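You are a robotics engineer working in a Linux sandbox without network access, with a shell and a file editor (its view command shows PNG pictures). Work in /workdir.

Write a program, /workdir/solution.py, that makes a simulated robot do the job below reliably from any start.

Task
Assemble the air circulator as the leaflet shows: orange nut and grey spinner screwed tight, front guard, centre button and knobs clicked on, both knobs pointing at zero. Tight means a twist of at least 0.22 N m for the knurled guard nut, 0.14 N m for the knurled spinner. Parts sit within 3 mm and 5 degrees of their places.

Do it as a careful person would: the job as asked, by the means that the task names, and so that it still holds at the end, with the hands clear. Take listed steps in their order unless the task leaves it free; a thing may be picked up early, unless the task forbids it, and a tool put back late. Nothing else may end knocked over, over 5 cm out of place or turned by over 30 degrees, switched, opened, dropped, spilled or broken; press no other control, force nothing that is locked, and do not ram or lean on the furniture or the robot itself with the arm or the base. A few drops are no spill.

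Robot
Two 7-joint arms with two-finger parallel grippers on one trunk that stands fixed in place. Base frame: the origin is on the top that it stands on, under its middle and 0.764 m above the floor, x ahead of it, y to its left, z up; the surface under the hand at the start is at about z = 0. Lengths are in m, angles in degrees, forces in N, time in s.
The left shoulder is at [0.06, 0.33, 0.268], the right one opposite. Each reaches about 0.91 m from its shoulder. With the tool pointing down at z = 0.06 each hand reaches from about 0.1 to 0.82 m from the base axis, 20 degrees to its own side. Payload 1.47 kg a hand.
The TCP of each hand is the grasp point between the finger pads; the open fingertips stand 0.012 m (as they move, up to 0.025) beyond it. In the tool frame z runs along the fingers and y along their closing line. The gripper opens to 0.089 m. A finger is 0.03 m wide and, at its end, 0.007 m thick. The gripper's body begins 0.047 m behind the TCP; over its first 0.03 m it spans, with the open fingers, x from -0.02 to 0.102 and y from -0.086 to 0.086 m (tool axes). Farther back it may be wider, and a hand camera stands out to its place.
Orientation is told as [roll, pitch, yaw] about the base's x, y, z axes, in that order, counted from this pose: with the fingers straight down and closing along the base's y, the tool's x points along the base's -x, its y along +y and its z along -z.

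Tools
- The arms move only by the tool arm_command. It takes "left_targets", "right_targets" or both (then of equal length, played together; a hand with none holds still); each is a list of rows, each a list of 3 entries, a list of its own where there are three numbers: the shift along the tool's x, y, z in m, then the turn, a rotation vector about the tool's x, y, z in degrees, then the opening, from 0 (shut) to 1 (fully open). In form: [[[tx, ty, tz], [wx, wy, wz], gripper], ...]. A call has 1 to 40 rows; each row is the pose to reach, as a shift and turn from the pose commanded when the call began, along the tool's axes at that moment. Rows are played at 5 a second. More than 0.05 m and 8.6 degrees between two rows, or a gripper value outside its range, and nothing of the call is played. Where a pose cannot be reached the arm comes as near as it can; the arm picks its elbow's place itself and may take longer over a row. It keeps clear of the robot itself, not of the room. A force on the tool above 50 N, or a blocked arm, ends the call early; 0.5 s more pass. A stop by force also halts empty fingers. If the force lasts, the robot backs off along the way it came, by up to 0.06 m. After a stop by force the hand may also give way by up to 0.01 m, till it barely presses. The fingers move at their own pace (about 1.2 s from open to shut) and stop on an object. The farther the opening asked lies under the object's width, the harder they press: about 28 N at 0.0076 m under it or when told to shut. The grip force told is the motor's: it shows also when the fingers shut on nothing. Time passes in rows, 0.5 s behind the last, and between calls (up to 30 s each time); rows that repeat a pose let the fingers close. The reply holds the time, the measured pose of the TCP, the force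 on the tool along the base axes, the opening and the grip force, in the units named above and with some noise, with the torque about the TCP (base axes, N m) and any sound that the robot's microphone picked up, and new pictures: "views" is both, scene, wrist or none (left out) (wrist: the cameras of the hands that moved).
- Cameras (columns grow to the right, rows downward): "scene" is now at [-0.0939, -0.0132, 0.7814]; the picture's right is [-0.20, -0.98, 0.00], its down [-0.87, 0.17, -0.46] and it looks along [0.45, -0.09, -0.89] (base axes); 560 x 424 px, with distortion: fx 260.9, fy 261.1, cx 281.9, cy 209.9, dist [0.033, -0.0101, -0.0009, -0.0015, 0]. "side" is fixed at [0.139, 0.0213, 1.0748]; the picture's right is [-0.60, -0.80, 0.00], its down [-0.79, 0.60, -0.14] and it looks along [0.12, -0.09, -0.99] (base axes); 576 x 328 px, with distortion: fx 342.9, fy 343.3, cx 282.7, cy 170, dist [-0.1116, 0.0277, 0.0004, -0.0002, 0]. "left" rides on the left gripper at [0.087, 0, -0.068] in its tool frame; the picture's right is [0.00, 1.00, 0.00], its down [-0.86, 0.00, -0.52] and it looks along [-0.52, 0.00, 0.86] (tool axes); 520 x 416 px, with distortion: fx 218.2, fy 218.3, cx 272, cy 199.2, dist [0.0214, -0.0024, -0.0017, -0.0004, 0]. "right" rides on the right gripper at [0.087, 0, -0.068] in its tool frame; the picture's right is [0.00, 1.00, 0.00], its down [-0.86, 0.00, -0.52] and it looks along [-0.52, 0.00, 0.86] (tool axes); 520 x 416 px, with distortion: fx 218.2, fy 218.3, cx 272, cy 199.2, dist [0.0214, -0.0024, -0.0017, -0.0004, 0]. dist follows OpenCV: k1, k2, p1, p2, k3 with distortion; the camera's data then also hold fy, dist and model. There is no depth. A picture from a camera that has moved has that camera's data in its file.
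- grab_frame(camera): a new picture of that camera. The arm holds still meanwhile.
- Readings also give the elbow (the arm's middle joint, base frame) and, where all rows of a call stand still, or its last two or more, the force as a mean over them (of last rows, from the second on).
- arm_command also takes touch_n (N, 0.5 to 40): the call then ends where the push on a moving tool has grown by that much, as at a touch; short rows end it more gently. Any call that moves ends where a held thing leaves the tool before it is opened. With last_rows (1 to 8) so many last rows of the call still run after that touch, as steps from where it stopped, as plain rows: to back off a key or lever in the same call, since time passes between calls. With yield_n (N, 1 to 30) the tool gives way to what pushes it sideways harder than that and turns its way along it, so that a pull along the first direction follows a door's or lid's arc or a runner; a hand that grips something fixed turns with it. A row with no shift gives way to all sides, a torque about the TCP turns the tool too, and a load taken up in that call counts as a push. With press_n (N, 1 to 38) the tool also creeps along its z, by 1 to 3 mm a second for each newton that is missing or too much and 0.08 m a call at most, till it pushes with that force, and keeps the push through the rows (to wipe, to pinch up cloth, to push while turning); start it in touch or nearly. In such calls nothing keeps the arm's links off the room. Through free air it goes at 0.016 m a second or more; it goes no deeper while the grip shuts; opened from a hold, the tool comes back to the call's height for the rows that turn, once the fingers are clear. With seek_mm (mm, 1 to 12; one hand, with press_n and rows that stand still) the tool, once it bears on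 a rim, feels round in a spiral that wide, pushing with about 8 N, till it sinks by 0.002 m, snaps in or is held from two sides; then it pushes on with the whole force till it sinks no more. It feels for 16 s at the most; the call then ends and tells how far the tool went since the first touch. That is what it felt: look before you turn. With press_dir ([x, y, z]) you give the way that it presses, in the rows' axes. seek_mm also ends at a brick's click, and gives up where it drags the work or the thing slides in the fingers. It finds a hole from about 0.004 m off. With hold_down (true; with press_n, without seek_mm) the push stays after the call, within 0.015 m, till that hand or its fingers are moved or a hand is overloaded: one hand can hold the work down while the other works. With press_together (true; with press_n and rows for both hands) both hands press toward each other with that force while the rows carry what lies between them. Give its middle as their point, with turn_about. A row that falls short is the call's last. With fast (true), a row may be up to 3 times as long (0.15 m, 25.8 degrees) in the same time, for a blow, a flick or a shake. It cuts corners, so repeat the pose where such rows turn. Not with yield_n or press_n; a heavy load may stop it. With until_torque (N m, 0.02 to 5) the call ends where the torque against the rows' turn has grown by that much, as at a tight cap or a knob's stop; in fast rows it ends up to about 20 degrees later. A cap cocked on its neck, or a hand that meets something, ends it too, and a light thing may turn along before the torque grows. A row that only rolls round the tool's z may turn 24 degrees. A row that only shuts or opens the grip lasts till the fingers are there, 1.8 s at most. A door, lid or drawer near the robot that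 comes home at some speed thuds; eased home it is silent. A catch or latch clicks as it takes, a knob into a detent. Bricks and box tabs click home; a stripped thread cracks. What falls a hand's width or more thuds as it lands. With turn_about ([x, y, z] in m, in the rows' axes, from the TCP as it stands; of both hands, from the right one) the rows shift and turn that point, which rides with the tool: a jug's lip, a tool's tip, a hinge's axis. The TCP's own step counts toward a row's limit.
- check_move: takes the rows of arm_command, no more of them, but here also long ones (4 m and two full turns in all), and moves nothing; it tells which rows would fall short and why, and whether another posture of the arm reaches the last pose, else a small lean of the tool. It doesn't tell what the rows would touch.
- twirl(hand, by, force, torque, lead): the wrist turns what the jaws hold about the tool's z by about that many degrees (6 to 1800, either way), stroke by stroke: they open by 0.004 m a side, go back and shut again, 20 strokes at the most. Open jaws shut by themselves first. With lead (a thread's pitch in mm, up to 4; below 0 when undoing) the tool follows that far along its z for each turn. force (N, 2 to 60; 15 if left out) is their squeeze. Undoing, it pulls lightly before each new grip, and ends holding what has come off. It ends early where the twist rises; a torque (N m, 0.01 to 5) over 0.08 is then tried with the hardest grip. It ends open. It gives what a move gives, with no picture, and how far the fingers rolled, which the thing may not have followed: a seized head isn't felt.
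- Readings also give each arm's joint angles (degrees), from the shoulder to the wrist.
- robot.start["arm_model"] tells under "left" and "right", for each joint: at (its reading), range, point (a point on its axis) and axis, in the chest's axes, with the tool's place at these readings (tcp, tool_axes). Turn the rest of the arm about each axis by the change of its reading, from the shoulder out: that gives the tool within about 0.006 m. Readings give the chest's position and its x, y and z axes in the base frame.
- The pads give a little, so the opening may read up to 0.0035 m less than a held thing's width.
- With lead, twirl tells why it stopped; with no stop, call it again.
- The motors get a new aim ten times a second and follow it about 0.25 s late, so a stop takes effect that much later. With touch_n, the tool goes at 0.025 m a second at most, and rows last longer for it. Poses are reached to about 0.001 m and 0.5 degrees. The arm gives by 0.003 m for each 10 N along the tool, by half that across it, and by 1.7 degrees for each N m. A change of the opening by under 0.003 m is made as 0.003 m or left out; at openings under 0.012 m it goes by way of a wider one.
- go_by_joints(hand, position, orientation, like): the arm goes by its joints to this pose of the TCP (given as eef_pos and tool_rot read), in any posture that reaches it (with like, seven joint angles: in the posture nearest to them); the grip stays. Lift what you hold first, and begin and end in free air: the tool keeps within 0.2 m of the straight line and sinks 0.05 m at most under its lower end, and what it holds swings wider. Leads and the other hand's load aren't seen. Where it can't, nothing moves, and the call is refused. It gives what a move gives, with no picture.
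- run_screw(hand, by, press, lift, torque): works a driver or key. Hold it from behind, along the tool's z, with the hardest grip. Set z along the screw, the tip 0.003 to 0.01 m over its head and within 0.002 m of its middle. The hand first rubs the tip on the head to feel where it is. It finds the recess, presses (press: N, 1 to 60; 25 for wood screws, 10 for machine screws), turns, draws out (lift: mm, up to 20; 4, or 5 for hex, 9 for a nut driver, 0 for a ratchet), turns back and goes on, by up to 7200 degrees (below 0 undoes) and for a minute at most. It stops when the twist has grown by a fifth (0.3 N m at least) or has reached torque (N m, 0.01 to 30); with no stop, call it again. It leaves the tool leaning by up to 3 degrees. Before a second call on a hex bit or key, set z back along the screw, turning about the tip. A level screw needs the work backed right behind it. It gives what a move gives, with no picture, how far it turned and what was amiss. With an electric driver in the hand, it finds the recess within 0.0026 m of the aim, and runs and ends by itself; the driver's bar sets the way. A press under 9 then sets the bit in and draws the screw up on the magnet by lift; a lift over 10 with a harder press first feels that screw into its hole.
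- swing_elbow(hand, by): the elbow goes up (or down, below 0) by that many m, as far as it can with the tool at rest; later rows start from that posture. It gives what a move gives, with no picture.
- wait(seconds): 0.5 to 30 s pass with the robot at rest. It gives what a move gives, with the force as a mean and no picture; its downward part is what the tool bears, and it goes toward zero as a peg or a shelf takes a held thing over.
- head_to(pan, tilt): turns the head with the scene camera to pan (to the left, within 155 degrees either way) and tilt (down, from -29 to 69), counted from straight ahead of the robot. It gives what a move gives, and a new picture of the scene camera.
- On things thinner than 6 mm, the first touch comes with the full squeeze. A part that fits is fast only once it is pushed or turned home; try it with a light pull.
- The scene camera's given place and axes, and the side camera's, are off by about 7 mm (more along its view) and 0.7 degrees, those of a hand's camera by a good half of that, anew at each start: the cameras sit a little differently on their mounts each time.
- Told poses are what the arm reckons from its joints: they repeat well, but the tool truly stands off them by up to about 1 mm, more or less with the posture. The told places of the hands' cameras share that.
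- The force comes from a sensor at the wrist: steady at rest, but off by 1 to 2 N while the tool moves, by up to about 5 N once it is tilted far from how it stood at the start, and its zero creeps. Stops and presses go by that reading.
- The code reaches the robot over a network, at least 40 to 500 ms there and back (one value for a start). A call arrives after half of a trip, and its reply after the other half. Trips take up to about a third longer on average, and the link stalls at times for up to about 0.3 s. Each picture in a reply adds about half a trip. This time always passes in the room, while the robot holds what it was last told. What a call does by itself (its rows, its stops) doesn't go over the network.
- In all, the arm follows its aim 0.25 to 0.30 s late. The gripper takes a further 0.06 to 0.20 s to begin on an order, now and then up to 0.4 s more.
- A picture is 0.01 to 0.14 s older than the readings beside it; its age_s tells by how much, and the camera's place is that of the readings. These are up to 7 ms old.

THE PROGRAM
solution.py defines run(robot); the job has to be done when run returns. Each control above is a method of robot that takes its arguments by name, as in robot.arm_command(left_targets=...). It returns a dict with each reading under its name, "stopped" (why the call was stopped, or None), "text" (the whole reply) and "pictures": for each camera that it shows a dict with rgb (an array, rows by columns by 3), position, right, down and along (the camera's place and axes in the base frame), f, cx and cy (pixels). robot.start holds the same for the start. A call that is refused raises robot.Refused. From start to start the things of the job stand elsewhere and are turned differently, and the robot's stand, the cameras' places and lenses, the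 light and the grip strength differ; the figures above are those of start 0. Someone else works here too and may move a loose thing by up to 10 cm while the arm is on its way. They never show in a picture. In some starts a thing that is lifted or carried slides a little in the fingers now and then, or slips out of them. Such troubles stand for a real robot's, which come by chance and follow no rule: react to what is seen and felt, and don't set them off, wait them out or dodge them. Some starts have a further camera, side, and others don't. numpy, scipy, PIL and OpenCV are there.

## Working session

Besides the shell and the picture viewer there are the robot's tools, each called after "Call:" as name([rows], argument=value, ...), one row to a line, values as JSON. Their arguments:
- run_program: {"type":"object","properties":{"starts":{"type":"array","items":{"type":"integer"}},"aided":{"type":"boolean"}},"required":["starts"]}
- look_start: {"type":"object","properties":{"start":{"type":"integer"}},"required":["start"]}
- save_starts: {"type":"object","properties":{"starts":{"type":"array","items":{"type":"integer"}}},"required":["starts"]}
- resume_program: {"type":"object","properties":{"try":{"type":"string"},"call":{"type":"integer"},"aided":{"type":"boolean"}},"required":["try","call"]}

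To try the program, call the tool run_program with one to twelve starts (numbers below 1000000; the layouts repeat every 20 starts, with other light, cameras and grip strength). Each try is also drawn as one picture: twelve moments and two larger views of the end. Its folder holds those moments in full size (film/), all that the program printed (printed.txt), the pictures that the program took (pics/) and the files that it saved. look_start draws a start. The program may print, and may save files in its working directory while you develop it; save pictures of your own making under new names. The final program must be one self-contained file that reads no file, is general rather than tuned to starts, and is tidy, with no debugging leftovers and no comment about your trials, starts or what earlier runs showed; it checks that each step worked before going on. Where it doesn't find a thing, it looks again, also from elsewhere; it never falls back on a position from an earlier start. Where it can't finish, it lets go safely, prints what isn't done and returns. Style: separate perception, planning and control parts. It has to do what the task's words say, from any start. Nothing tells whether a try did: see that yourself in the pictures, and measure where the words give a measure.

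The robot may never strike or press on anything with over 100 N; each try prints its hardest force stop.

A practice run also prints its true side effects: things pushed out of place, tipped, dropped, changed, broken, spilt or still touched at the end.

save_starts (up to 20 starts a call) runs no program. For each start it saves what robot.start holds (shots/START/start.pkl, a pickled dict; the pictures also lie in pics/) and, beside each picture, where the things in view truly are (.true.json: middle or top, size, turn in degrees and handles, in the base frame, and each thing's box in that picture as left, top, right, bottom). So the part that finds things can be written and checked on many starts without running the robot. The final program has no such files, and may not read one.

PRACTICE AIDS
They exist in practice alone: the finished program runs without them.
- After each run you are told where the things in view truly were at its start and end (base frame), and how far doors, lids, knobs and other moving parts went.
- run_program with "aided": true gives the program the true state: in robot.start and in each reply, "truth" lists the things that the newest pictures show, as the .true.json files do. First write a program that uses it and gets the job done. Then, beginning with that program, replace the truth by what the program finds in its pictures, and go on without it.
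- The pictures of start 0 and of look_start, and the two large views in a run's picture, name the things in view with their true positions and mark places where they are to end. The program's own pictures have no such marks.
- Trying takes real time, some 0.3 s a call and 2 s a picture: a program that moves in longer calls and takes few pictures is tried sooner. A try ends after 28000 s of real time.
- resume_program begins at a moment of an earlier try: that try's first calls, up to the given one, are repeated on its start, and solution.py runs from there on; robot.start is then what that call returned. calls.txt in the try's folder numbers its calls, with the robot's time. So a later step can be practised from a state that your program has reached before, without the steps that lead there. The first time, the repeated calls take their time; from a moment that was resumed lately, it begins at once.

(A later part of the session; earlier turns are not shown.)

Call:
run_program(starts=[704,705,706,707,708,709,710,711,713,715], aided=true)

```text
start 704: the program ran to its end; ended at 1212 s after 650 calls; force stops 0; side effects: none; picture: runs/075_start704/film.png
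truly, at the start (base frame, m): fan motor stand middle [0.274, 0.084, 0.082], turned -90.0 degrees; rear fan guard middle [0.364, 0.359, 0.032], turned -90.0 degrees; fan rotor middle [0.208, 0.246, 0.022], turned -90.0 degrees; knurled guard nut middle [0.306, -0.041, 0.015], turned -90.0 degrees; knurled spinner middle [0.211, -0.04, 0.019], turned -90.0 degrees; front fan guard middle [0.361, -0.186, 0.038], turned -90.0 degrees; centre button middle [0.206, -0.115, 0.017], turned -90.0 degrees; fan control knob middle [0.209, 0.375, 0.018], turned -90.0 degrees; fan control knob middle [0.206, -0.205, 0.018], turned -90.0 degrees; air circulator leaflet middle [0.583, 0.16, 0.133], turned -90.0 degrees; air circulator kit board middle [0.297, 0.084, 0.005], turned -90.0 degrees; tape measure middle [0.57, -0.125, 0.033], turned -60.0 degrees; rubber mallet middle [0.31, -0.4, 0.029], turned 6.0 degrees; spray bottle trigger middle [0.617, -0.466, 0.225], turned to -0.0 degrees (shut 0.0, open 20.0)
truly, at the end (base frame, m): fan motor stand middle [0.275, 0.087, 0.082], turned -90.0 degrees; rear fan guard middle [0.314, 0.088, 0.122], turned -138.0 degrees; fan rotor middle [0.31, 0.087, 0.131], turned -143.0 degrees; knurled guard nut middle [0.314, 0.087, 0.108], turned -28.0 degrees; knurled spinner middle [0.314, 0.087, 0.154], turned 138.0 degrees; front fan guard middle [0.361, -0.186, 0.038], turned -90.0 degrees; centre button middle [0.206, -0.115, 0.017], turned -90.0 degrees; fan control knob middle [0.207, 0.119, 0.046], turned -92.0 degrees; fan control knob middle [0.207, 0.057, 0.046], turned -92.0 degrees; air circulator kit board middle [0.297, 0.084, 0.005], turned -90.0 degrees; air circulator leaflet middle [0.583, 0.16, 0.133], turned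 -90.0 degrees; right tool box catch middle [0.288, -0.577, 0.132], turned to 0.0 degrees (shut 0.0, open 100.0); tool box lid middle [0.4, -0.687, 0.166], turned to -0.0 degrees (shut 0.0, open 105.0); tape measure middle [0.57, -0.125, 0.033], turned -60.0 degrees; yellow t-shirt middle [0.026, -0.577, 0.011], its own corners (two of the hem, then the upper outer ends) [[0.136, -0.55, 0.013], [0.135, -0.625, 0.008], [0.056, -0.644, 0.009], [0.056, -0.514, 0.011]], the middle of its top edge [0.138, -0.573, 0.009], 29% lying open
truly, parts that move: spray bottle trigger turns from 0 (shut) to 20 (open) degrees: -0 at the start, -0 to -0 on the way, -0 at the end; left tool box catch turns from 0 (shut) to 100 (open) degrees: 0 at the start, 0 to 0 on the way, 0 at the end; right tool box catch turns from 0 (shut) to 100 (open) degrees: 0 at the start, 0 to 0 on the way, 0 at the end; tool box lid turns from 0 (shut) to 105 (open) degrees: -0 at the start, -0 to -0 on the way, -0 at the end
Mishap: the spinner was dropped on purpose.
Moving the rotor to get at the spinner.
ENOUGH far enough
cpu 75 real 1679 calls 544 looks 105

start 705: the program ran to its end; ended at 2222 s after 1101 calls; force stops 0; side effects: none; picture: runs/075_start705/film.png
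truly, at the start (base frame, m): fan motor stand middle [0.322, 0.042, 0.082], turned -90.0 degrees; rear fan guard middle [0.412, 0.316, 0.032], turned -90.0 degrees; fan rotor middle [0.256, 0.204, 0.022], turned -90.0 degrees; knurled guard nut middle [0.354, -0.084, 0.015], turned -90.0 degrees; knurled spinner middle [0.259, -0.083, 0.019], turned -90.0 degrees; front fan guard middle [0.408, -0.229, 0.038], turned -90.0 degrees; centre button middle [0.254, -0.158, 0.017], turned -90.0 degrees; fan control knob middle [0.257, 0.332, 0.018], turned -90.0 degrees; fan control knob middle [0.253, -0.248, 0.018], turned -90.0 degrees; air circulator leaflet middle [0.637, 0.103, 0.133], turned -91.0 degrees; rubber mallet middle [0.36, -0.45, 0.029], turned 6.0 degrees; air circulator kit board middle [0.345, 0.041, 0.005], turned -90.0 degrees; tape measure middle [0.62, -0.175, 0.033], turned -60.0 degrees; spray bottle trigger middle [0.667, -0.516, 0.225], turned to -0.0 degrees (shut 0.0, open 20.0); sponge middle [0.68, -0.38, 0.016]; right tool box catch middle [0.338, -0.627, 0.132], turned to 0.0 degrees (shut 0.0, open 100.0)
truly, at the end (base frame, m): fan motor stand middle [0.338, 0.031, 0.082], turned -90.0 degrees; rear fan guard middle [0.376, 0.031, 0.122], turned -135.0 degrees; fan rotor middle [0.373, 0.029, 0.131], turned -105.0 degrees; knurled guard nut middle [0.376, 0.031, 0.108], turned 51.0 degrees; knurled spinner middle [0.376, 0.031, 0.154], turned -19.0 degrees; front fan guard middle [0.408, -0.229, 0.038], turned -90.0 degrees; centre button middle [0.254, -0.158, 0.017], turned -90.0 degrees; fan control knob middle [0.269, 0.062, 0.046], turned -89.0 degrees; fan control knob middle [0.269, 0.0, 0.046], turned -89.0 degrees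; air circulator kit board middle [0.345, 0.041, 0.005], turned -90.0 degrees; air circulator leaflet middle [0.637, 0.103, 0.133], turned -91.0 degrees; right tool box catch middle [0.338, -0.627, 0.132], turned to 0.0 degrees (shut 0.0, open 100.0); tape measure middle [0.62, -0.175, 0.033], turned -60.0 degrees; yellow t-shirt middle [0.076, -0.627, 0.011], its own corners (two of the hem, then the upper outer ends) [[0.186, -0.6, 0.013], [0.185, -0.675, 0.008], [0.106, -0.694, 0.009], [0.106, -0.564, 0.011]], the middle of its top edge [0.188, -0.623, 0.009], 29% lying open; tool box lid middle [0.45, -0.737, 0.166], turned to -0.0 degrees (shut 0.0, open 105.0)
truly, parts that move: spray bottle trigger turns from 0 (shut) to 20 (open) degrees: -0 at the start, -0 to -0 on the way, -0 at the end; right tool box catch turns from 0 (shut) to 100 (open) degrees: 0 at the start, 0 to 0 on the way, 0 at the end; left tool box catch turns from 0 (shut) to 100 (open) degrees: 0 at the start, 0 to 0 on the way, 0 at the end; tool box lid turns from 0 (shut) to 105 (open) degrees: -0 at the start, -0 to -0 on the way, -0 at the end
Mishap: the guard nut has moved.
Mishap: the spinner was dropped on purpose.
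Mishap: the fingers did not close on the spinner.
Mishap: the spinner is caught.
Mishap: the spinner is caught.
Mishap: the spinner is caught.
ENOUGH far enough
cpu 391 real 2598 calls 922 looks 178

start 706: the program ran to its end; ended at 1708 s after 863 calls; force stops 0; side effects: none; picture: runs/075_start706/film.png
truly, at the start (base frame, m): fan motor stand middle [0.32, -0.07, 0.082], turned -90.0 degrees; rear fan guard middle [0.41, 0.204, 0.032], turned -90.0 degrees; fan rotor middle [0.254, 0.092, 0.022], turned -90.0 degrees; knurled guard nut middle [0.369, -0.211, 0.015], turned 89.0 degrees; knurled spinner middle [0.257, -0.195, 0.019], turned -90.0 degrees; front fan guard middle [0.406, -0.341, 0.038], turned -90.0 degrees; centre button middle [0.251, -0.27, 0.017], turned -90.0 degrees; fan control knob middle [0.255, 0.22, 0.018], turned -90.0 degrees; fan control knob middle [0.251, -0.36, 0.018], turned -90.0 degrees; rubber mallet middle [0.36, -0.55, 0.029], turned 6.0 degrees; right tool box catch middle [0.338, -0.727, 0.132], turned to 0.0 degrees (shut 0.0, open 100.0); spray bottle trigger middle [0.667, -0.616, 0.225], turned to -0.0 degrees (shut 0.0, open 20.0); left tool box catch middle [0.562, -0.727, 0.132], turned to 0.0 degrees (shut 0.0, open 100.0); air circulator leaflet middle [0.638, -0.001, 0.133], turned -87.0 degrees; tool box lid middle [0.45, -0.837, 0.166], turned to -0.0 degrees (shut 0.0, open 105.0); spray bottle middle [0.68, -0.65, 0.135], turned -70.0 degrees
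truly, at the end (base frame, m): fan motor stand middle [0.319, -0.067, 0.082], turned -92.0 degrees; rear fan guard middle [0.358, -0.068, 0.122], turned 177.0 degrees; fan rotor middle [0.353, -0.069, 0.131], turned -125.0 degrees; knurled guard nut middle [0.358, -0.068, 0.108], turned -178.0 degrees; knurled spinner middle [0.358, -0.068, 0.154], turned 83.0 degrees; front fan guard middle [0.405, -0.34, 0.038], turned -90.0 degrees; centre button middle [0.251, -0.269, 0.017], turned -90.0 degrees; fan control knob middle [0.251, -0.034, 0.046], turned -92.0 degrees; fan control knob middle [0.25, -0.096, 0.046], turned -91.0 degrees; air circulator kit board middle [0.343, -0.07, 0.005], turned -90.0 degrees; air circulator leaflet middle [0.638, -0.001, 0.133], turned -87.0 degrees; tape measure middle [0.62, -0.275, 0.033], turned -60.0 degrees; clear screwdriver middle [0.283, 0.704, 0.006], turned -87.0 degrees
truly, parts that move: right tool box catch turns from 0 (shut) to 100 (open) degrees: 0 at the start, 0 to 0 on the way, 0 at the end; spray bottle trigger turns from 0 (shut) to 20 (open) degrees: -0 at the start, -0 to -0 on the way, -0 at the end; left tool box catch turns from 0 (shut) to 100 (open) degrees: 0 at the start, 0 to 0 on the way, 0 at the end; tool box lid turns from 0 (shut) to 105 (open) degrees: -0 at the start, -0 to -0 on the way, -0 at the end
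Mishap: the knob has moved.
Mishap: the spinner was dropped on purpose.
Moving the rotor to get at the spinner.
Mishap: the fingers did not close on the spinner.
Mishap: the fingers did not close on the spinner.
ENOUGH far enough
cpu 154 real 2028 calls 735 looks 127

start 707: the program ran to its end; ended at 2062 s after 984 calls; force stops 0; side effects: none; picture: runs/075_start707/film.png
truly, at the start (base frame, m): fan motor stand middle [0.32, 0.041, 0.082], turned -91.0 degrees; rear fan guard middle [0.413, 0.314, 0.032], turned -91.0 degrees; fan rotor middle [0.256, 0.203, 0.022], turned -91.0 degrees; knurled guard nut middle [0.352, -0.085, 0.015], turned -91.0 degrees; knurled spinner middle [0.257, -0.083, 0.019], turned -91.0 degrees; front fan guard middle [0.404, -0.231, 0.038], turned -91.0 degrees; centre button middle [0.25, -0.158, 0.017], turned -91.0 degrees; fan control knob middle [0.258, 0.332, 0.018], turned -91.0 degrees; fan control knob middle [0.249, -0.248, 0.018], turned -91.0 degrees; air circulator kit board middle [0.344, 0.04, 0.005], turned -91.0 degrees; air circulator leaflet middle [0.634, 0.101, 0.133], turned -91.0 degrees; rubber mallet middle [0.36, -0.45, 0.029], turned 6.0 degrees; tape measure middle [0.62, -0.175, 0.033], turned -60.0 degrees
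truly, at the end (base frame, m): fan motor stand middle [0.321, 0.04, 0.082], turned -92.0 degrees; rear fan guard middle [0.359, 0.039, 0.122], turned -132.0 degrees; fan rotor middle [0.355, 0.037, 0.131], turned -110.0 degrees; knurled guard nut middle [0.359, 0.039, 0.108], turned 23.0 degrees; knurled spinner middle [0.359, 0.039, 0.154], turned -134.0 degrees; front fan guard middle [0.404, -0.231, 0.038], turned -91.0 degrees; centre button middle [0.25, -0.158, 0.017], turned -91.0 degrees; fan control knob middle [0.253, 0.073, 0.046], turned -91.0 degrees; fan control knob middle [0.251, 0.011, 0.046], turned -92.0 degrees; air circulator kit board middle [0.344, 0.04, 0.005], turned -91.0 degrees; air circulator leaflet middle [0.634, 0.101, 0.133], turned -91.0 degrees; right tool box catch middle [0.338, -0.627, 0.132], turned to 0.0 degrees (shut 0.0, open 100.0); tape measure middle [0.62, -0.175, 0.033], turned -60.0 degrees; yellow t-shirt middle [0.076, -0.627, 0.011], its own corners (two of the hem, then the upper outer ends) [[0.186, -0.6, 0.013], [0.185, -0.675, 0.008], [0.106, -0.694, 0.009], [0.106, -0.564, 0.011]], the middle of its top edge [0.188, -0.623, 0.009], 29% lying open; tool box lid middle [0.45, -0.737, 0.166], turned to -0.0 degrees (shut 0.0, open 105.0)
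truly, parts that move: spray bottle trigger turns from 0 (shut) to 20 (open) degrees: -0 at the start, -0 to -0 on the way, -0 at the end; right tool box catch turns from 0 (shut) to 100 (open) degrees: 0 at the start, 0 to 0 on the way, 0 at the end; left tool box catch turns from 0 (shut) to 100 (open) degrees: 0 at the start, 0 to 0 on the way, 0 at the end; tool box lid turns from 0 (shut) to 105 (open) degrees: -0 at the start, -0 to -0 on the way, -0 at the end
Mishap: the spinner was dropped on purpose.
Moving the rotor to get at the spinner.
ENOUGH far enough
cpu 161 real 2642 calls 858 looks 125

start 708: the program ran to its end; ended at 1245 s after 689 calls; force stops 0; side effects: none; picture: runs/075_start708/film.png
truly, at the start (base frame, m): fan motor stand middle [0.289, -0.077, 0.082], turned -84.0 degrees; rear fan guard middle [0.41, 0.195, 0.032], turned -90.0 degrees; fan rotor middle [0.254, 0.082, 0.022], turned -90.0 degrees; knurled guard nut middle [0.355, -0.205, 0.015], turned -90.0 degrees; knurled spinner middle [0.26, -0.205, 0.019], turned -90.0 degrees; front fan guard middle [0.41, -0.35, 0.038], turned -90.0 degrees; centre button middle [0.255, -0.28, 0.017], turned -90.0 degrees; fan control knob middle [0.255, 0.21, 0.018], turned -90.0 degrees; fan control knob middle [0.255, -0.37, 0.018], turned -90.0 degrees; right tool box catch middle [0.338, -0.727, 0.132], turned to 0.0 degrees (shut 0.0, open 100.0); rubber mallet middle [0.36, -0.55, 0.029], turned 6.0 degrees; air circulator leaflet middle [0.635, 0.0, 0.133], turned -90.0 degrees; spray bottle trigger middle [0.667, -0.616, 0.225], turned to -0.0 degrees (shut 0.0, open 20.0); left tool box catch middle [0.562, -0.727, 0.132], turned to 0.0 degrees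 (shut 0.0, open 100.0); air circulator kit board middle [0.345, -0.08, 0.005], turned -90.0 degrees; tool box lid middle [0.45, -0.837, 0.166], turned to -0.0 degrees (shut 0.0, open 105.0)
truly, at the end (base frame, m): fan motor stand middle [0.288, -0.076, 0.082], turned -84.0 degrees; rear fan guard middle [0.327, -0.071, 0.122], turned 169.0 degrees; fan rotor middle [0.322, -0.075, 0.131], turned -110.0 degrees; knurled guard nut middle [0.326, -0.072, 0.108], turned -44.0 degrees; knurled spinner middle [0.326, -0.072, 0.154], turned -151.0 degrees; front fan guard middle [0.41, -0.35, 0.038], turned -90.0 degrees; centre button middle [0.255, -0.28, 0.017], turned -90.0 degrees; fan control knob middle [0.216, -0.053, 0.046], turned -83.0 degrees; fan control knob middle [0.223, -0.115, 0.046], turned -84.0 degrees; air circulator kit board middle [0.345, -0.08, 0.005], turned -90.0 degrees; air circulator leaflet middle [0.635, 0.0, 0.133], turned -90.0 degrees; tape measure middle [0.62, -0.275, 0.033], turned -60.0 degrees
truly, parts that move: right tool box catch turns from 0 (shut) to 100 (open) degrees: 0 at the start, 0 to 0 on the way, 0 at the end; spray bottle trigger turns from 0 (shut) to 20 (open) degrees: -0 at the start, -0 to -0 on the way, -0 at the end; left tool box catch turns from 0 (shut) to 100 (open) degrees: 0 at the start, 0 to 0 on the way, 0 at the end; tool box lid turns from 0 (shut) to 105 (open) degrees: -0 at the start, -0 to -0 on the way, -0 at the end
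Mishap: the spinner was dropped on purpose.
Mishap: the spinner is caught.
Mishap: the spinner is caught.
Mishap: the spinner is caught.
ENOUGH far enough
cpu 81 real 1604 calls 585 looks 103

start 709: the program ran to its end; ended at 1493 s after 766 calls; force stops 0; side effects: none; picture: runs/075_start709/film.png
truly, at the start (base frame, m): fan motor stand middle [0.272, 0.07, 0.082], turned -90.0 degrees; rear fan guard middle [0.36, 0.345, 0.032], turned -90.0 degrees; fan rotor middle [0.204, 0.232, 0.022], turned -90.0 degrees; knurled guard nut middle [0.289, -0.038, 0.015], turned -171.0 degrees; knurled spinner middle [0.21, -0.055, 0.019], turned -90.0 degrees; front fan guard middle [0.36, -0.2, 0.038], turned -90.0 degrees; centre button middle [0.205, -0.13, 0.017], turned -90.0 degrees; fan control knob middle [0.205, 0.36, 0.018], turned -90.0 degrees; fan control knob middle [0.205, -0.22, 0.018], turned -90.0 degrees; air circulator leaflet middle [0.583, 0.148, 0.133], turned -91.0 degrees; air circulator kit board middle [0.295, 0.07, 0.005], turned -90.0 degrees; tape measure middle [0.57, -0.125, 0.033], turned -60.0 degrees; rubber mallet middle [0.31, -0.4, 0.029], turned 6.0 degrees; spray bottle trigger middle [0.617, -0.466, 0.225], turned to -0.0 degrees (shut 0.0, open 20.0)
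truly, at the end (base frame, m): fan motor stand middle [0.272, 0.069, 0.082], turned -90.0 degrees; rear fan guard middle [0.31, 0.069, 0.122], turned -139.0 degrees; fan rotor middle [0.306, 0.067, 0.131], turned -122.0 degrees; knurled guard nut middle [0.31, 0.069, 0.108], turned -131.0 degrees; knurled spinner middle [0.31, 0.069, 0.154], turned -34.0 degrees; front fan guard middle [0.36, -0.2, 0.038], turned -90.0 degrees; centre button middle [0.205, -0.13, 0.017], turned -90.0 degrees; fan control knob middle [0.204, 0.101, 0.046], turned -92.0 degrees; fan control knob middle [0.203, 0.039, 0.046], turned -90.0 degrees; air circulator kit board middle [0.295, 0.07, 0.005], turned -90.0 degrees; air circulator leaflet middle [0.583, 0.148, 0.133], turned -91.0 degrees; right tool box catch middle [0.288, -0.577, 0.132], turned to 0.0 degrees (shut 0.0, open 100.0); tape measure middle [0.57, -0.125, 0.033], turned -60.0 degrees; tool box lid middle [0.4, -0.687, 0.166], turned to -0.0 degrees (shut 0.0, open 105.0); yellow t-shirt middle [0.026, -0.577, 0.011], its own corners (two of the hem, then the upper outer ends) [[0.136, -0.55, 0.013], [0.135, -0.625, 0.008], [0.056, -0.644, 0.009], [0.056, -0.514, 0.011]], the middle of its top edge [0.138, -0.573, 0.009], 29% lying open
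truly, parts that move: spray bottle trigger turns from 0 (shut) to 20 (open) degrees: -0 at the start, -0 to -0 on the way, -0 at the end; left tool box catch turns from 0 (shut) to 100 (open) degrees: 0 at the start, 0 to 0 on the way, 0 at the end; right tool box catch turns from 0 (shut) to 100 (open) degrees: 0 at the start, 0 to 0 on the way, 0 at the end; tool box lid turns from 0 (shut) to 105 (open) degrees: -0 at the start, -0 to -0 on the way, -0 at the end
Mishap: the spinner was dropped on purpose.
Mishap: the spinner is caught.
ENOUGH far enough
cpu 202 real 2031 calls 644 looks 121

start 710: the program ran to its end; ended at 2463 s after 1337 calls; force stops 0; side effects: none; picture: runs/075_start710/film.png
truly, at the start (base frame, m): fan motor stand middle [0.313, -0.17, 0.082], turned -89.0 degrees; rear fan guard middle [0.399, 0.106, 0.032], turned -89.0 degrees; fan rotor middle [0.244, -0.009, 0.022], turned -89.0 degrees; knurled guard nut middle [0.348, -0.294, 0.015], turned -89.0 degrees; knurled spinner middle [0.253, -0.296, 0.019], turned -89.0 degrees; front fan guard middle [0.405, -0.439, 0.038], turned -89.0 degrees; centre button middle [0.249, -0.371, 0.017], turned -89.0 degrees; fan control knob middle [0.243, 0.119, 0.018], turned -89.0 degrees; fan control knob middle [0.25, -0.461, 0.018], turned -89.0 degrees; rubber mallet middle [0.36, -0.65, 0.029], turned 6.0 degrees; spray bottle trigger middle [0.667, -0.716, 0.225], turned to -0.0 degrees (shut 0.0, open 20.0); air circulator kit board middle [0.337, -0.169, 0.005], turned -89.0 degrees; right tool box catch middle [0.338, -0.827, 0.132], turned to 0.0 degrees (shut 0.0, open 100.0); air circulator leaflet middle [0.643, -0.058, 0.133], turned -91.0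 degrees; tape measure middle [0.62, -0.375, 0.033], turned -60.0 degrees; left tool box catch middle [0.562, -0.827, 0.132], turned to 0.0 degrees (shut 0.0, open 100.0)
truly, at the end (base frame, m): fan motor stand middle [0.313, -0.171, 0.082], turned -89.0 degrees; rear fan guard middle [0.352, -0.171, 0.122], turned -90.0 degrees; fan rotor middle [0.254, 0.008, 0.022], turned 45.0 degrees; knurled guard nut middle [0.352, -0.17, 0.108], turned -5.0 degrees; knurled spinner middle [0.29, -0.001, 0.019], turned -132.0 degrees; front fan guard middle [0.405, -0.439, 0.038], turned -89.0 degrees; centre button middle [0.249, -0.371, 0.017], turned -89.0 degrees; fan control knob middle [0.244, -0.141, 0.046], turned -88.0 degrees; fan control knob middle [0.245, -0.203, 0.046], turned -90.0 degrees; air circulator kit board middle [0.337, -0.17, 0.005], turned -89.0 degrees; air circulator leaflet middle [0.643, -0.058, 0.133], turned -91.0 degrees; right tool box catch middle [0.338, -0.827, 0.132], turned to 0.0 degrees (shut 0.0, open 100.0); blue cloth middle [0.5, 0.295, 0.012], its own corners [[0.455, 0.344, 0.003], [0.45, 0.334, 0.009], [0.435, 0.324, 0.009], [0.452, 0.342, 0.021]], 29% lying open; yellow t-shirt middle [0.077, -0.827, 0.011], its own corners (two of the hem, then the upper outer ends) [[0.186, -0.8, 0.013], [0.185, -0.875, 0.008], [0.106, -0.894, 0.009], [0.106, -0.764, 0.011]], the middle of its top edge [0.188, -0.823, 0.009], 29% lying open
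truly, parts that move: spray bottle trigger turns from 0 (shut) to 20 (open) degrees: -0 at the start, -0 to -0 on the way, -0 at the end; right tool box catch turns from 0 (shut) to 100 (open) degrees: 0 at the start, 0 to 0 on the way, 0 at the end; left tool box catch turns from 0 (shut) to 100 (open) degrees: 0 at the start, 0 to 0 on the way, 0 at the end; tool box lid turns from 0 (shut) to 105 (open) degrees: -0 at the start, -0 to -0 on the way, -0 at the end
Mishap: the spinner slipped out of the fingers.
Mishap: the spinner was dropped on purpose.
Moving the rotor to get at the spinner.
Mishap: the rotor is caught.
Mishap: the fingers did not close on the spinner.
Moving the rotor to get at the spinner.
Moving the rotor to get at the spinner.
Mishap: the rotor slipped out of the fingers.
Moving the rotor to get at the spinner.
Moving the rotor to get at the spinner.
Mishap: the rotor slipped out of the fingers.
ENOUGH too long
cpu 498 real 2684 calls 1092 looks 244

start 711: the program ran to its end; ended at 1295 s after 684 calls; force stops 0; side effects: none; picture: runs/075_start711/film.png
truly, at the start (base frame, m): fan motor stand middle [0.278, -0.161, 0.082], turned -90.0 degrees; rear fan guard middle [0.367, 0.114, 0.032], turned -90.0 degrees; fan rotor middle [0.211, 0.001, 0.022], turned -90.0 degrees; knurled guard nut middle [0.311, -0.286, 0.015], turned -90.0 degrees; knurled spinner middle [0.216, -0.286, 0.019], turned -90.0 degrees; front fan guard middle [0.366, -0.431, 0.038], turned -90.0 degrees; centre button middle [0.211, -0.361, 0.017], turned -90.0 degrees; fan control knob middle [0.212, 0.129, 0.018], turned -90.0 degrees; fan control knob middle [0.211, -0.451, 0.018], turned -90.0 degrees; air circulator leaflet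 middle [0.596, -0.079, 0.133], turned -90.0 degrees; air circulator kit board middle [0.301, -0.161, 0.005], turned -90.0 degrees; rubber mallet middle [0.31, -0.65, 0.029], turned 6.0 degrees; right tool box catch middle [0.288, -0.827, 0.132], turned to 0.0 degrees (shut 0.0, open 100.0); left tool box catch middle [0.512, -0.827, 0.132], turned to 0.0 degrees (shut 0.0, open 100.0); tape measure middle [0.57, -0.375, 0.033], turned -60.0 degrees; spray bottle middle [0.63, -0.75, 0.135], turned -70.0 degrees
truly, at the end (base frame, m): fan motor stand middle [0.294, -0.163, 0.082], turned -91.0 degrees; rear fan guard middle [0.333, -0.164, 0.122], turned -82.0 degrees; fan rotor middle [0.329, -0.164, 0.131], turned -143.0 degrees; knurled guard nut middle [0.333, -0.164, 0.108], turned -35.0 degrees; knurled spinner middle [0.333, -0.164, 0.154], turned -29.0 degrees; front fan guard middle [0.366, -0.431, 0.038], turned -90.0 degrees; centre button middle [0.211, -0.361, 0.017], turned -90.0 degrees; fan control knob middle [0.225, -0.192, 0.046], turned -91.0 degrees; fan control knob middle [0.226, -0.13, 0.046], turned -92.0 degrees; air circulator kit board middle [0.301, -0.161, 0.005], turned -90.0 degrees; air circulator leaflet middle [0.596, -0.079, 0.133], turned -90.0 degrees; tape measure middle [0.57, -0.375, 0.033], turned -60.0 degrees; white side panel middle [0.364, 0.811, 0.116], turned -80.0 degrees; clear screwdriver middle [0.233, 0.604, 0.006], turned -87.0 degrees; white side panel middle [0.402, 0.557, 0.107], turned -77.0 degrees
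truly, parts that move: right tool box catch turns from 0 (shut) to 100 (open) degrees: 0 at the start, 0 to 0 on the way, 0 at the end; left tool box catch turns from 0 (shut) to 100 (open) degrees: 0 at the start, 0 to 0 on the way, 0 at the end; tool box lid turns from 0 (shut) to 105 (open) degrees: -0 at the start, -0 to -0 on the way, -0 at the end; spray bottle trigger turns from 0 (shut) to 20 (open) degrees: -0 at the start, -0 to -0 on the way, -0 at the end
Mishap: the spinner was dropped on purpose.
Mishap: the spinner is caught.
Mishap: the spinner is caught.
Mishap: the spinner is caught.
Mishap: the spinner is caught.
Mishap: the spinner is caught.
ENOUGH far enough
cpu 113 real 1670 calls 562 looks 121

start 713: the program ran to its end; ended at 1189 s after 681 calls; force stops 0; side effects: none; picture: runs/075_start713/film.png
truly, at the start (base frame, m): fan motor stand middle [0.362, -0.196, 0.082], turned -93.0 degrees; rear fan guard middle [0.408, 0.082, 0.032], turned -90.0 degrees; fan rotor middle [0.252, -0.031, 0.022], turned -90.0 degrees; knurled guard nut middle [0.343, -0.309, 0.015], turned 95.0 degrees; knurled spinner middle [0.256, -0.317, 0.019], turned -90.0 degrees; front fan guard middle [0.405, -0.463, 0.038], turned -90.0 degrees; centre button middle [0.25, -0.392, 0.017], turned -90.0 degrees; fan control knob middle [0.254, 0.098, 0.018], turned -90.0 degrees; fan control knob middle [0.25, -0.482, 0.018], turned -90.0 degrees; tape measure middle [0.62, -0.425, 0.033], turned -60.0 degrees; rubber mallet middle [0.36, -0.7, 0.029], turned 6.0 degrees; spray bottle trigger middle [0.667, -0.766, 0.225], turned to -0.0 degrees (shut 0.0, open 20.0); air circulator leaflet middle [0.63, -0.145, 0.133], turned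 -91.0 degrees; air circulator kit board middle [0.342, -0.193, 0.005], turned -90.0 degrees; sponge middle [0.68, -0.63, 0.016]
truly, at the end (base frame, m): fan motor stand middle [0.356, -0.185, 0.082], turned -76.0 degrees; rear fan guard middle [0.394, -0.177, 0.122], turned -74.0 degrees; fan rotor middle [0.39, -0.009, 0.022], turned -109.0 degrees; knurled guard nut middle [0.393, -0.176, 0.108], turned -136.0 degrees; knurled spinner middle [0.367, -0.236, 0.112], turned 106.0 degrees; front fan guard middle [0.411, -0.458, 0.038], turned -90.0 degrees; centre button middle [0.256, -0.387, 0.017], turned -90.0 degrees; fan control knob middle [0.282, -0.172, 0.046], turned -76.0 degrees; fan control knob middle [0.297, -0.232, 0.046], turned -75.0 degrees; white side panel middle [0.414, 0.762, 0.116], turned -80.0 degrees
truly, parts that move: spray bottle trigger turns from 0 (shut) to 20 (open) degrees: -0 at the start, -0 to -0 on the way, -0 at the end; left tool box catch turns from 0 (shut) to 100 (open) degrees: 0 at the start, 0 to 0 on the way, 0 at the end
Mishap: the spinner was dropped on purpose.
Mishap: the spinner is caught.
Moving the rotor to get at the spinner.
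Mishap: the spinner is caught.
Mishap: the spinner is caught.
Mishap: the spinner is caught.
Mishap: the spinner is caught.
Mishap: the spinner is caught.
Not done: the rotor is not mounted; the spinner is not mounted; the front guard is not mounted; the centre button is not mounted.
cpu 130 real 1700 calls 562 looks 118

start 715: the program ran to its end; ended at 1533 s after 730 calls; force stops 0; side effects: none; picture: runs/075_start715/film.png
truly, at the start (base frame, m): fan motor stand middle [0.339, -0.132, 0.082], turned -95.0 degrees; rear fan guard middle [0.36, 0.145, 0.032], turned -90.0 degrees; fan rotor middle [0.204, 0.032, 0.022], turned -90.0 degrees; knurled guard nut middle [0.31, -0.269, 0.015], turned 83.0 degrees; knurled spinner middle [0.21, -0.255, 0.019], turned -90.0 degrees; front fan guard middle [0.36, -0.4, 0.038], turned -90.0 degrees; centre button middle [0.205, -0.33, 0.017], turned -90.0 degrees; fan control knob middle [0.205, 0.16, 0.018], turned -90.0 degrees; fan control knob middle [0.205, -0.42, 0.018], turned -90.0 degrees; air circulator leaflet middle [0.59, -0.045, 0.133], turned -90.0 degrees; air circulator kit board middle [0.295, -0.13, 0.005], turned -90.0 degrees; rubber mallet middle [0.31, -0.6, 0.029], turned 6.0 degrees; tape measure middle [0.57, -0.325, 0.033], turned -60.0 degrees; right tool box catch middle [0.288, -0.777, 0.132], turned to 0.0 degrees (shut 0.0, open 100.0); left tool box catch middle [0.512, -0.777, 0.132], turned to 0.0 degrees (shut 0.0, open 100.0); sponge middle [0.63, -0.53, 0.016]
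truly, at the end (base frame, m): fan motor stand middle [0.342, -0.145, 0.082], turned -113.0 degrees; rear fan guard middle [0.378, -0.16, 0.122], turned -98.0 degrees; fan rotor middle [0.359, 0.053, 0.022], turned -85.0 degrees; knurled guard nut middle [0.378, -0.16, 0.108], turned 173.0 degrees; knurled spinner middle [0.322, -0.126, 0.112], turned 104.0 degrees; front fan guard middle [0.362, -0.4, 0.038], turned -90.0 degrees; centre button middle [0.168, -0.056, 0.017], turned -30.0 degrees; fan control knob middle [0.291, -0.09, 0.046], turned -111.0 degrees; fan control knob middle [0.267, -0.147, 0.046], turned -113.0 degrees; right tool box catch middle [0.288, -0.777, 0.132], turned to 0.0 degrees (shut 0.0, open 100.0); tool box lid middle [0.4, -0.887, 0.166], turned to -0.0 degrees (shut 0.0, open 105.0); yellow t-shirt middle [0.026, -0.777, 0.011], its own corners (two of the hem, then the upper outer ends) [[0.136, -0.75, 0.013], [0.135, -0.825, 0.008], [0.056, -0.844, 0.009], [0.055, -0.714, 0.011]], the middle of its top edge [0.138, -0.773, 0.009], 29% lying open; white side panel middle [0.402, 0.607, 0.107], turned -77.0 degrees; white side panel middle [0.364, 0.861, 0.116], turned -80.0 degrees; clear screwdriver middle [0.233, 0.654, 0.006], turned -87.0 degrees
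truly, parts that move: right tool box catch turns from 0 (shut) to 100 (open) degrees: 0 at the start, 0 to 0 on the way, 0 at the end; left tool box catch turns from 0 (shut) to 100 (open) degrees: 0 at the start, 0 to 0 on the way, 0 at the end; tool box lid turns from 0 (shut) to 105 (open) degrees: -0 at the start, -0 to -0 on the way, -0 at the end; spray bottle trigger turns from 0 (shut) to 20 (open) degrees: -0 at the start, -0 to -0 on the way, -0 at the end
Mishap: the spinner was dropped on purpose.
Moving the rotor to get at the spinner.
Mishap: the rotor is caught.
Mishap: the rotor is caught.
Mishap: the spinner is caught.
Mishap: the spinner is caught.
Mishap: the spinner is caught.
Mishap: the spinner is caught.
Mishap: the spinner is caught.
Mishap: the spinner is caught.
Not done: the rotor is not mounted; the spinner is not mounted; the front guard is not mounted; the centre button is not mounted.
cpu 151 real 1935 calls 600 looks 129
```

```bash
cd /workdir && cp solution_074.py solution.py
```

```text
(no output)
```

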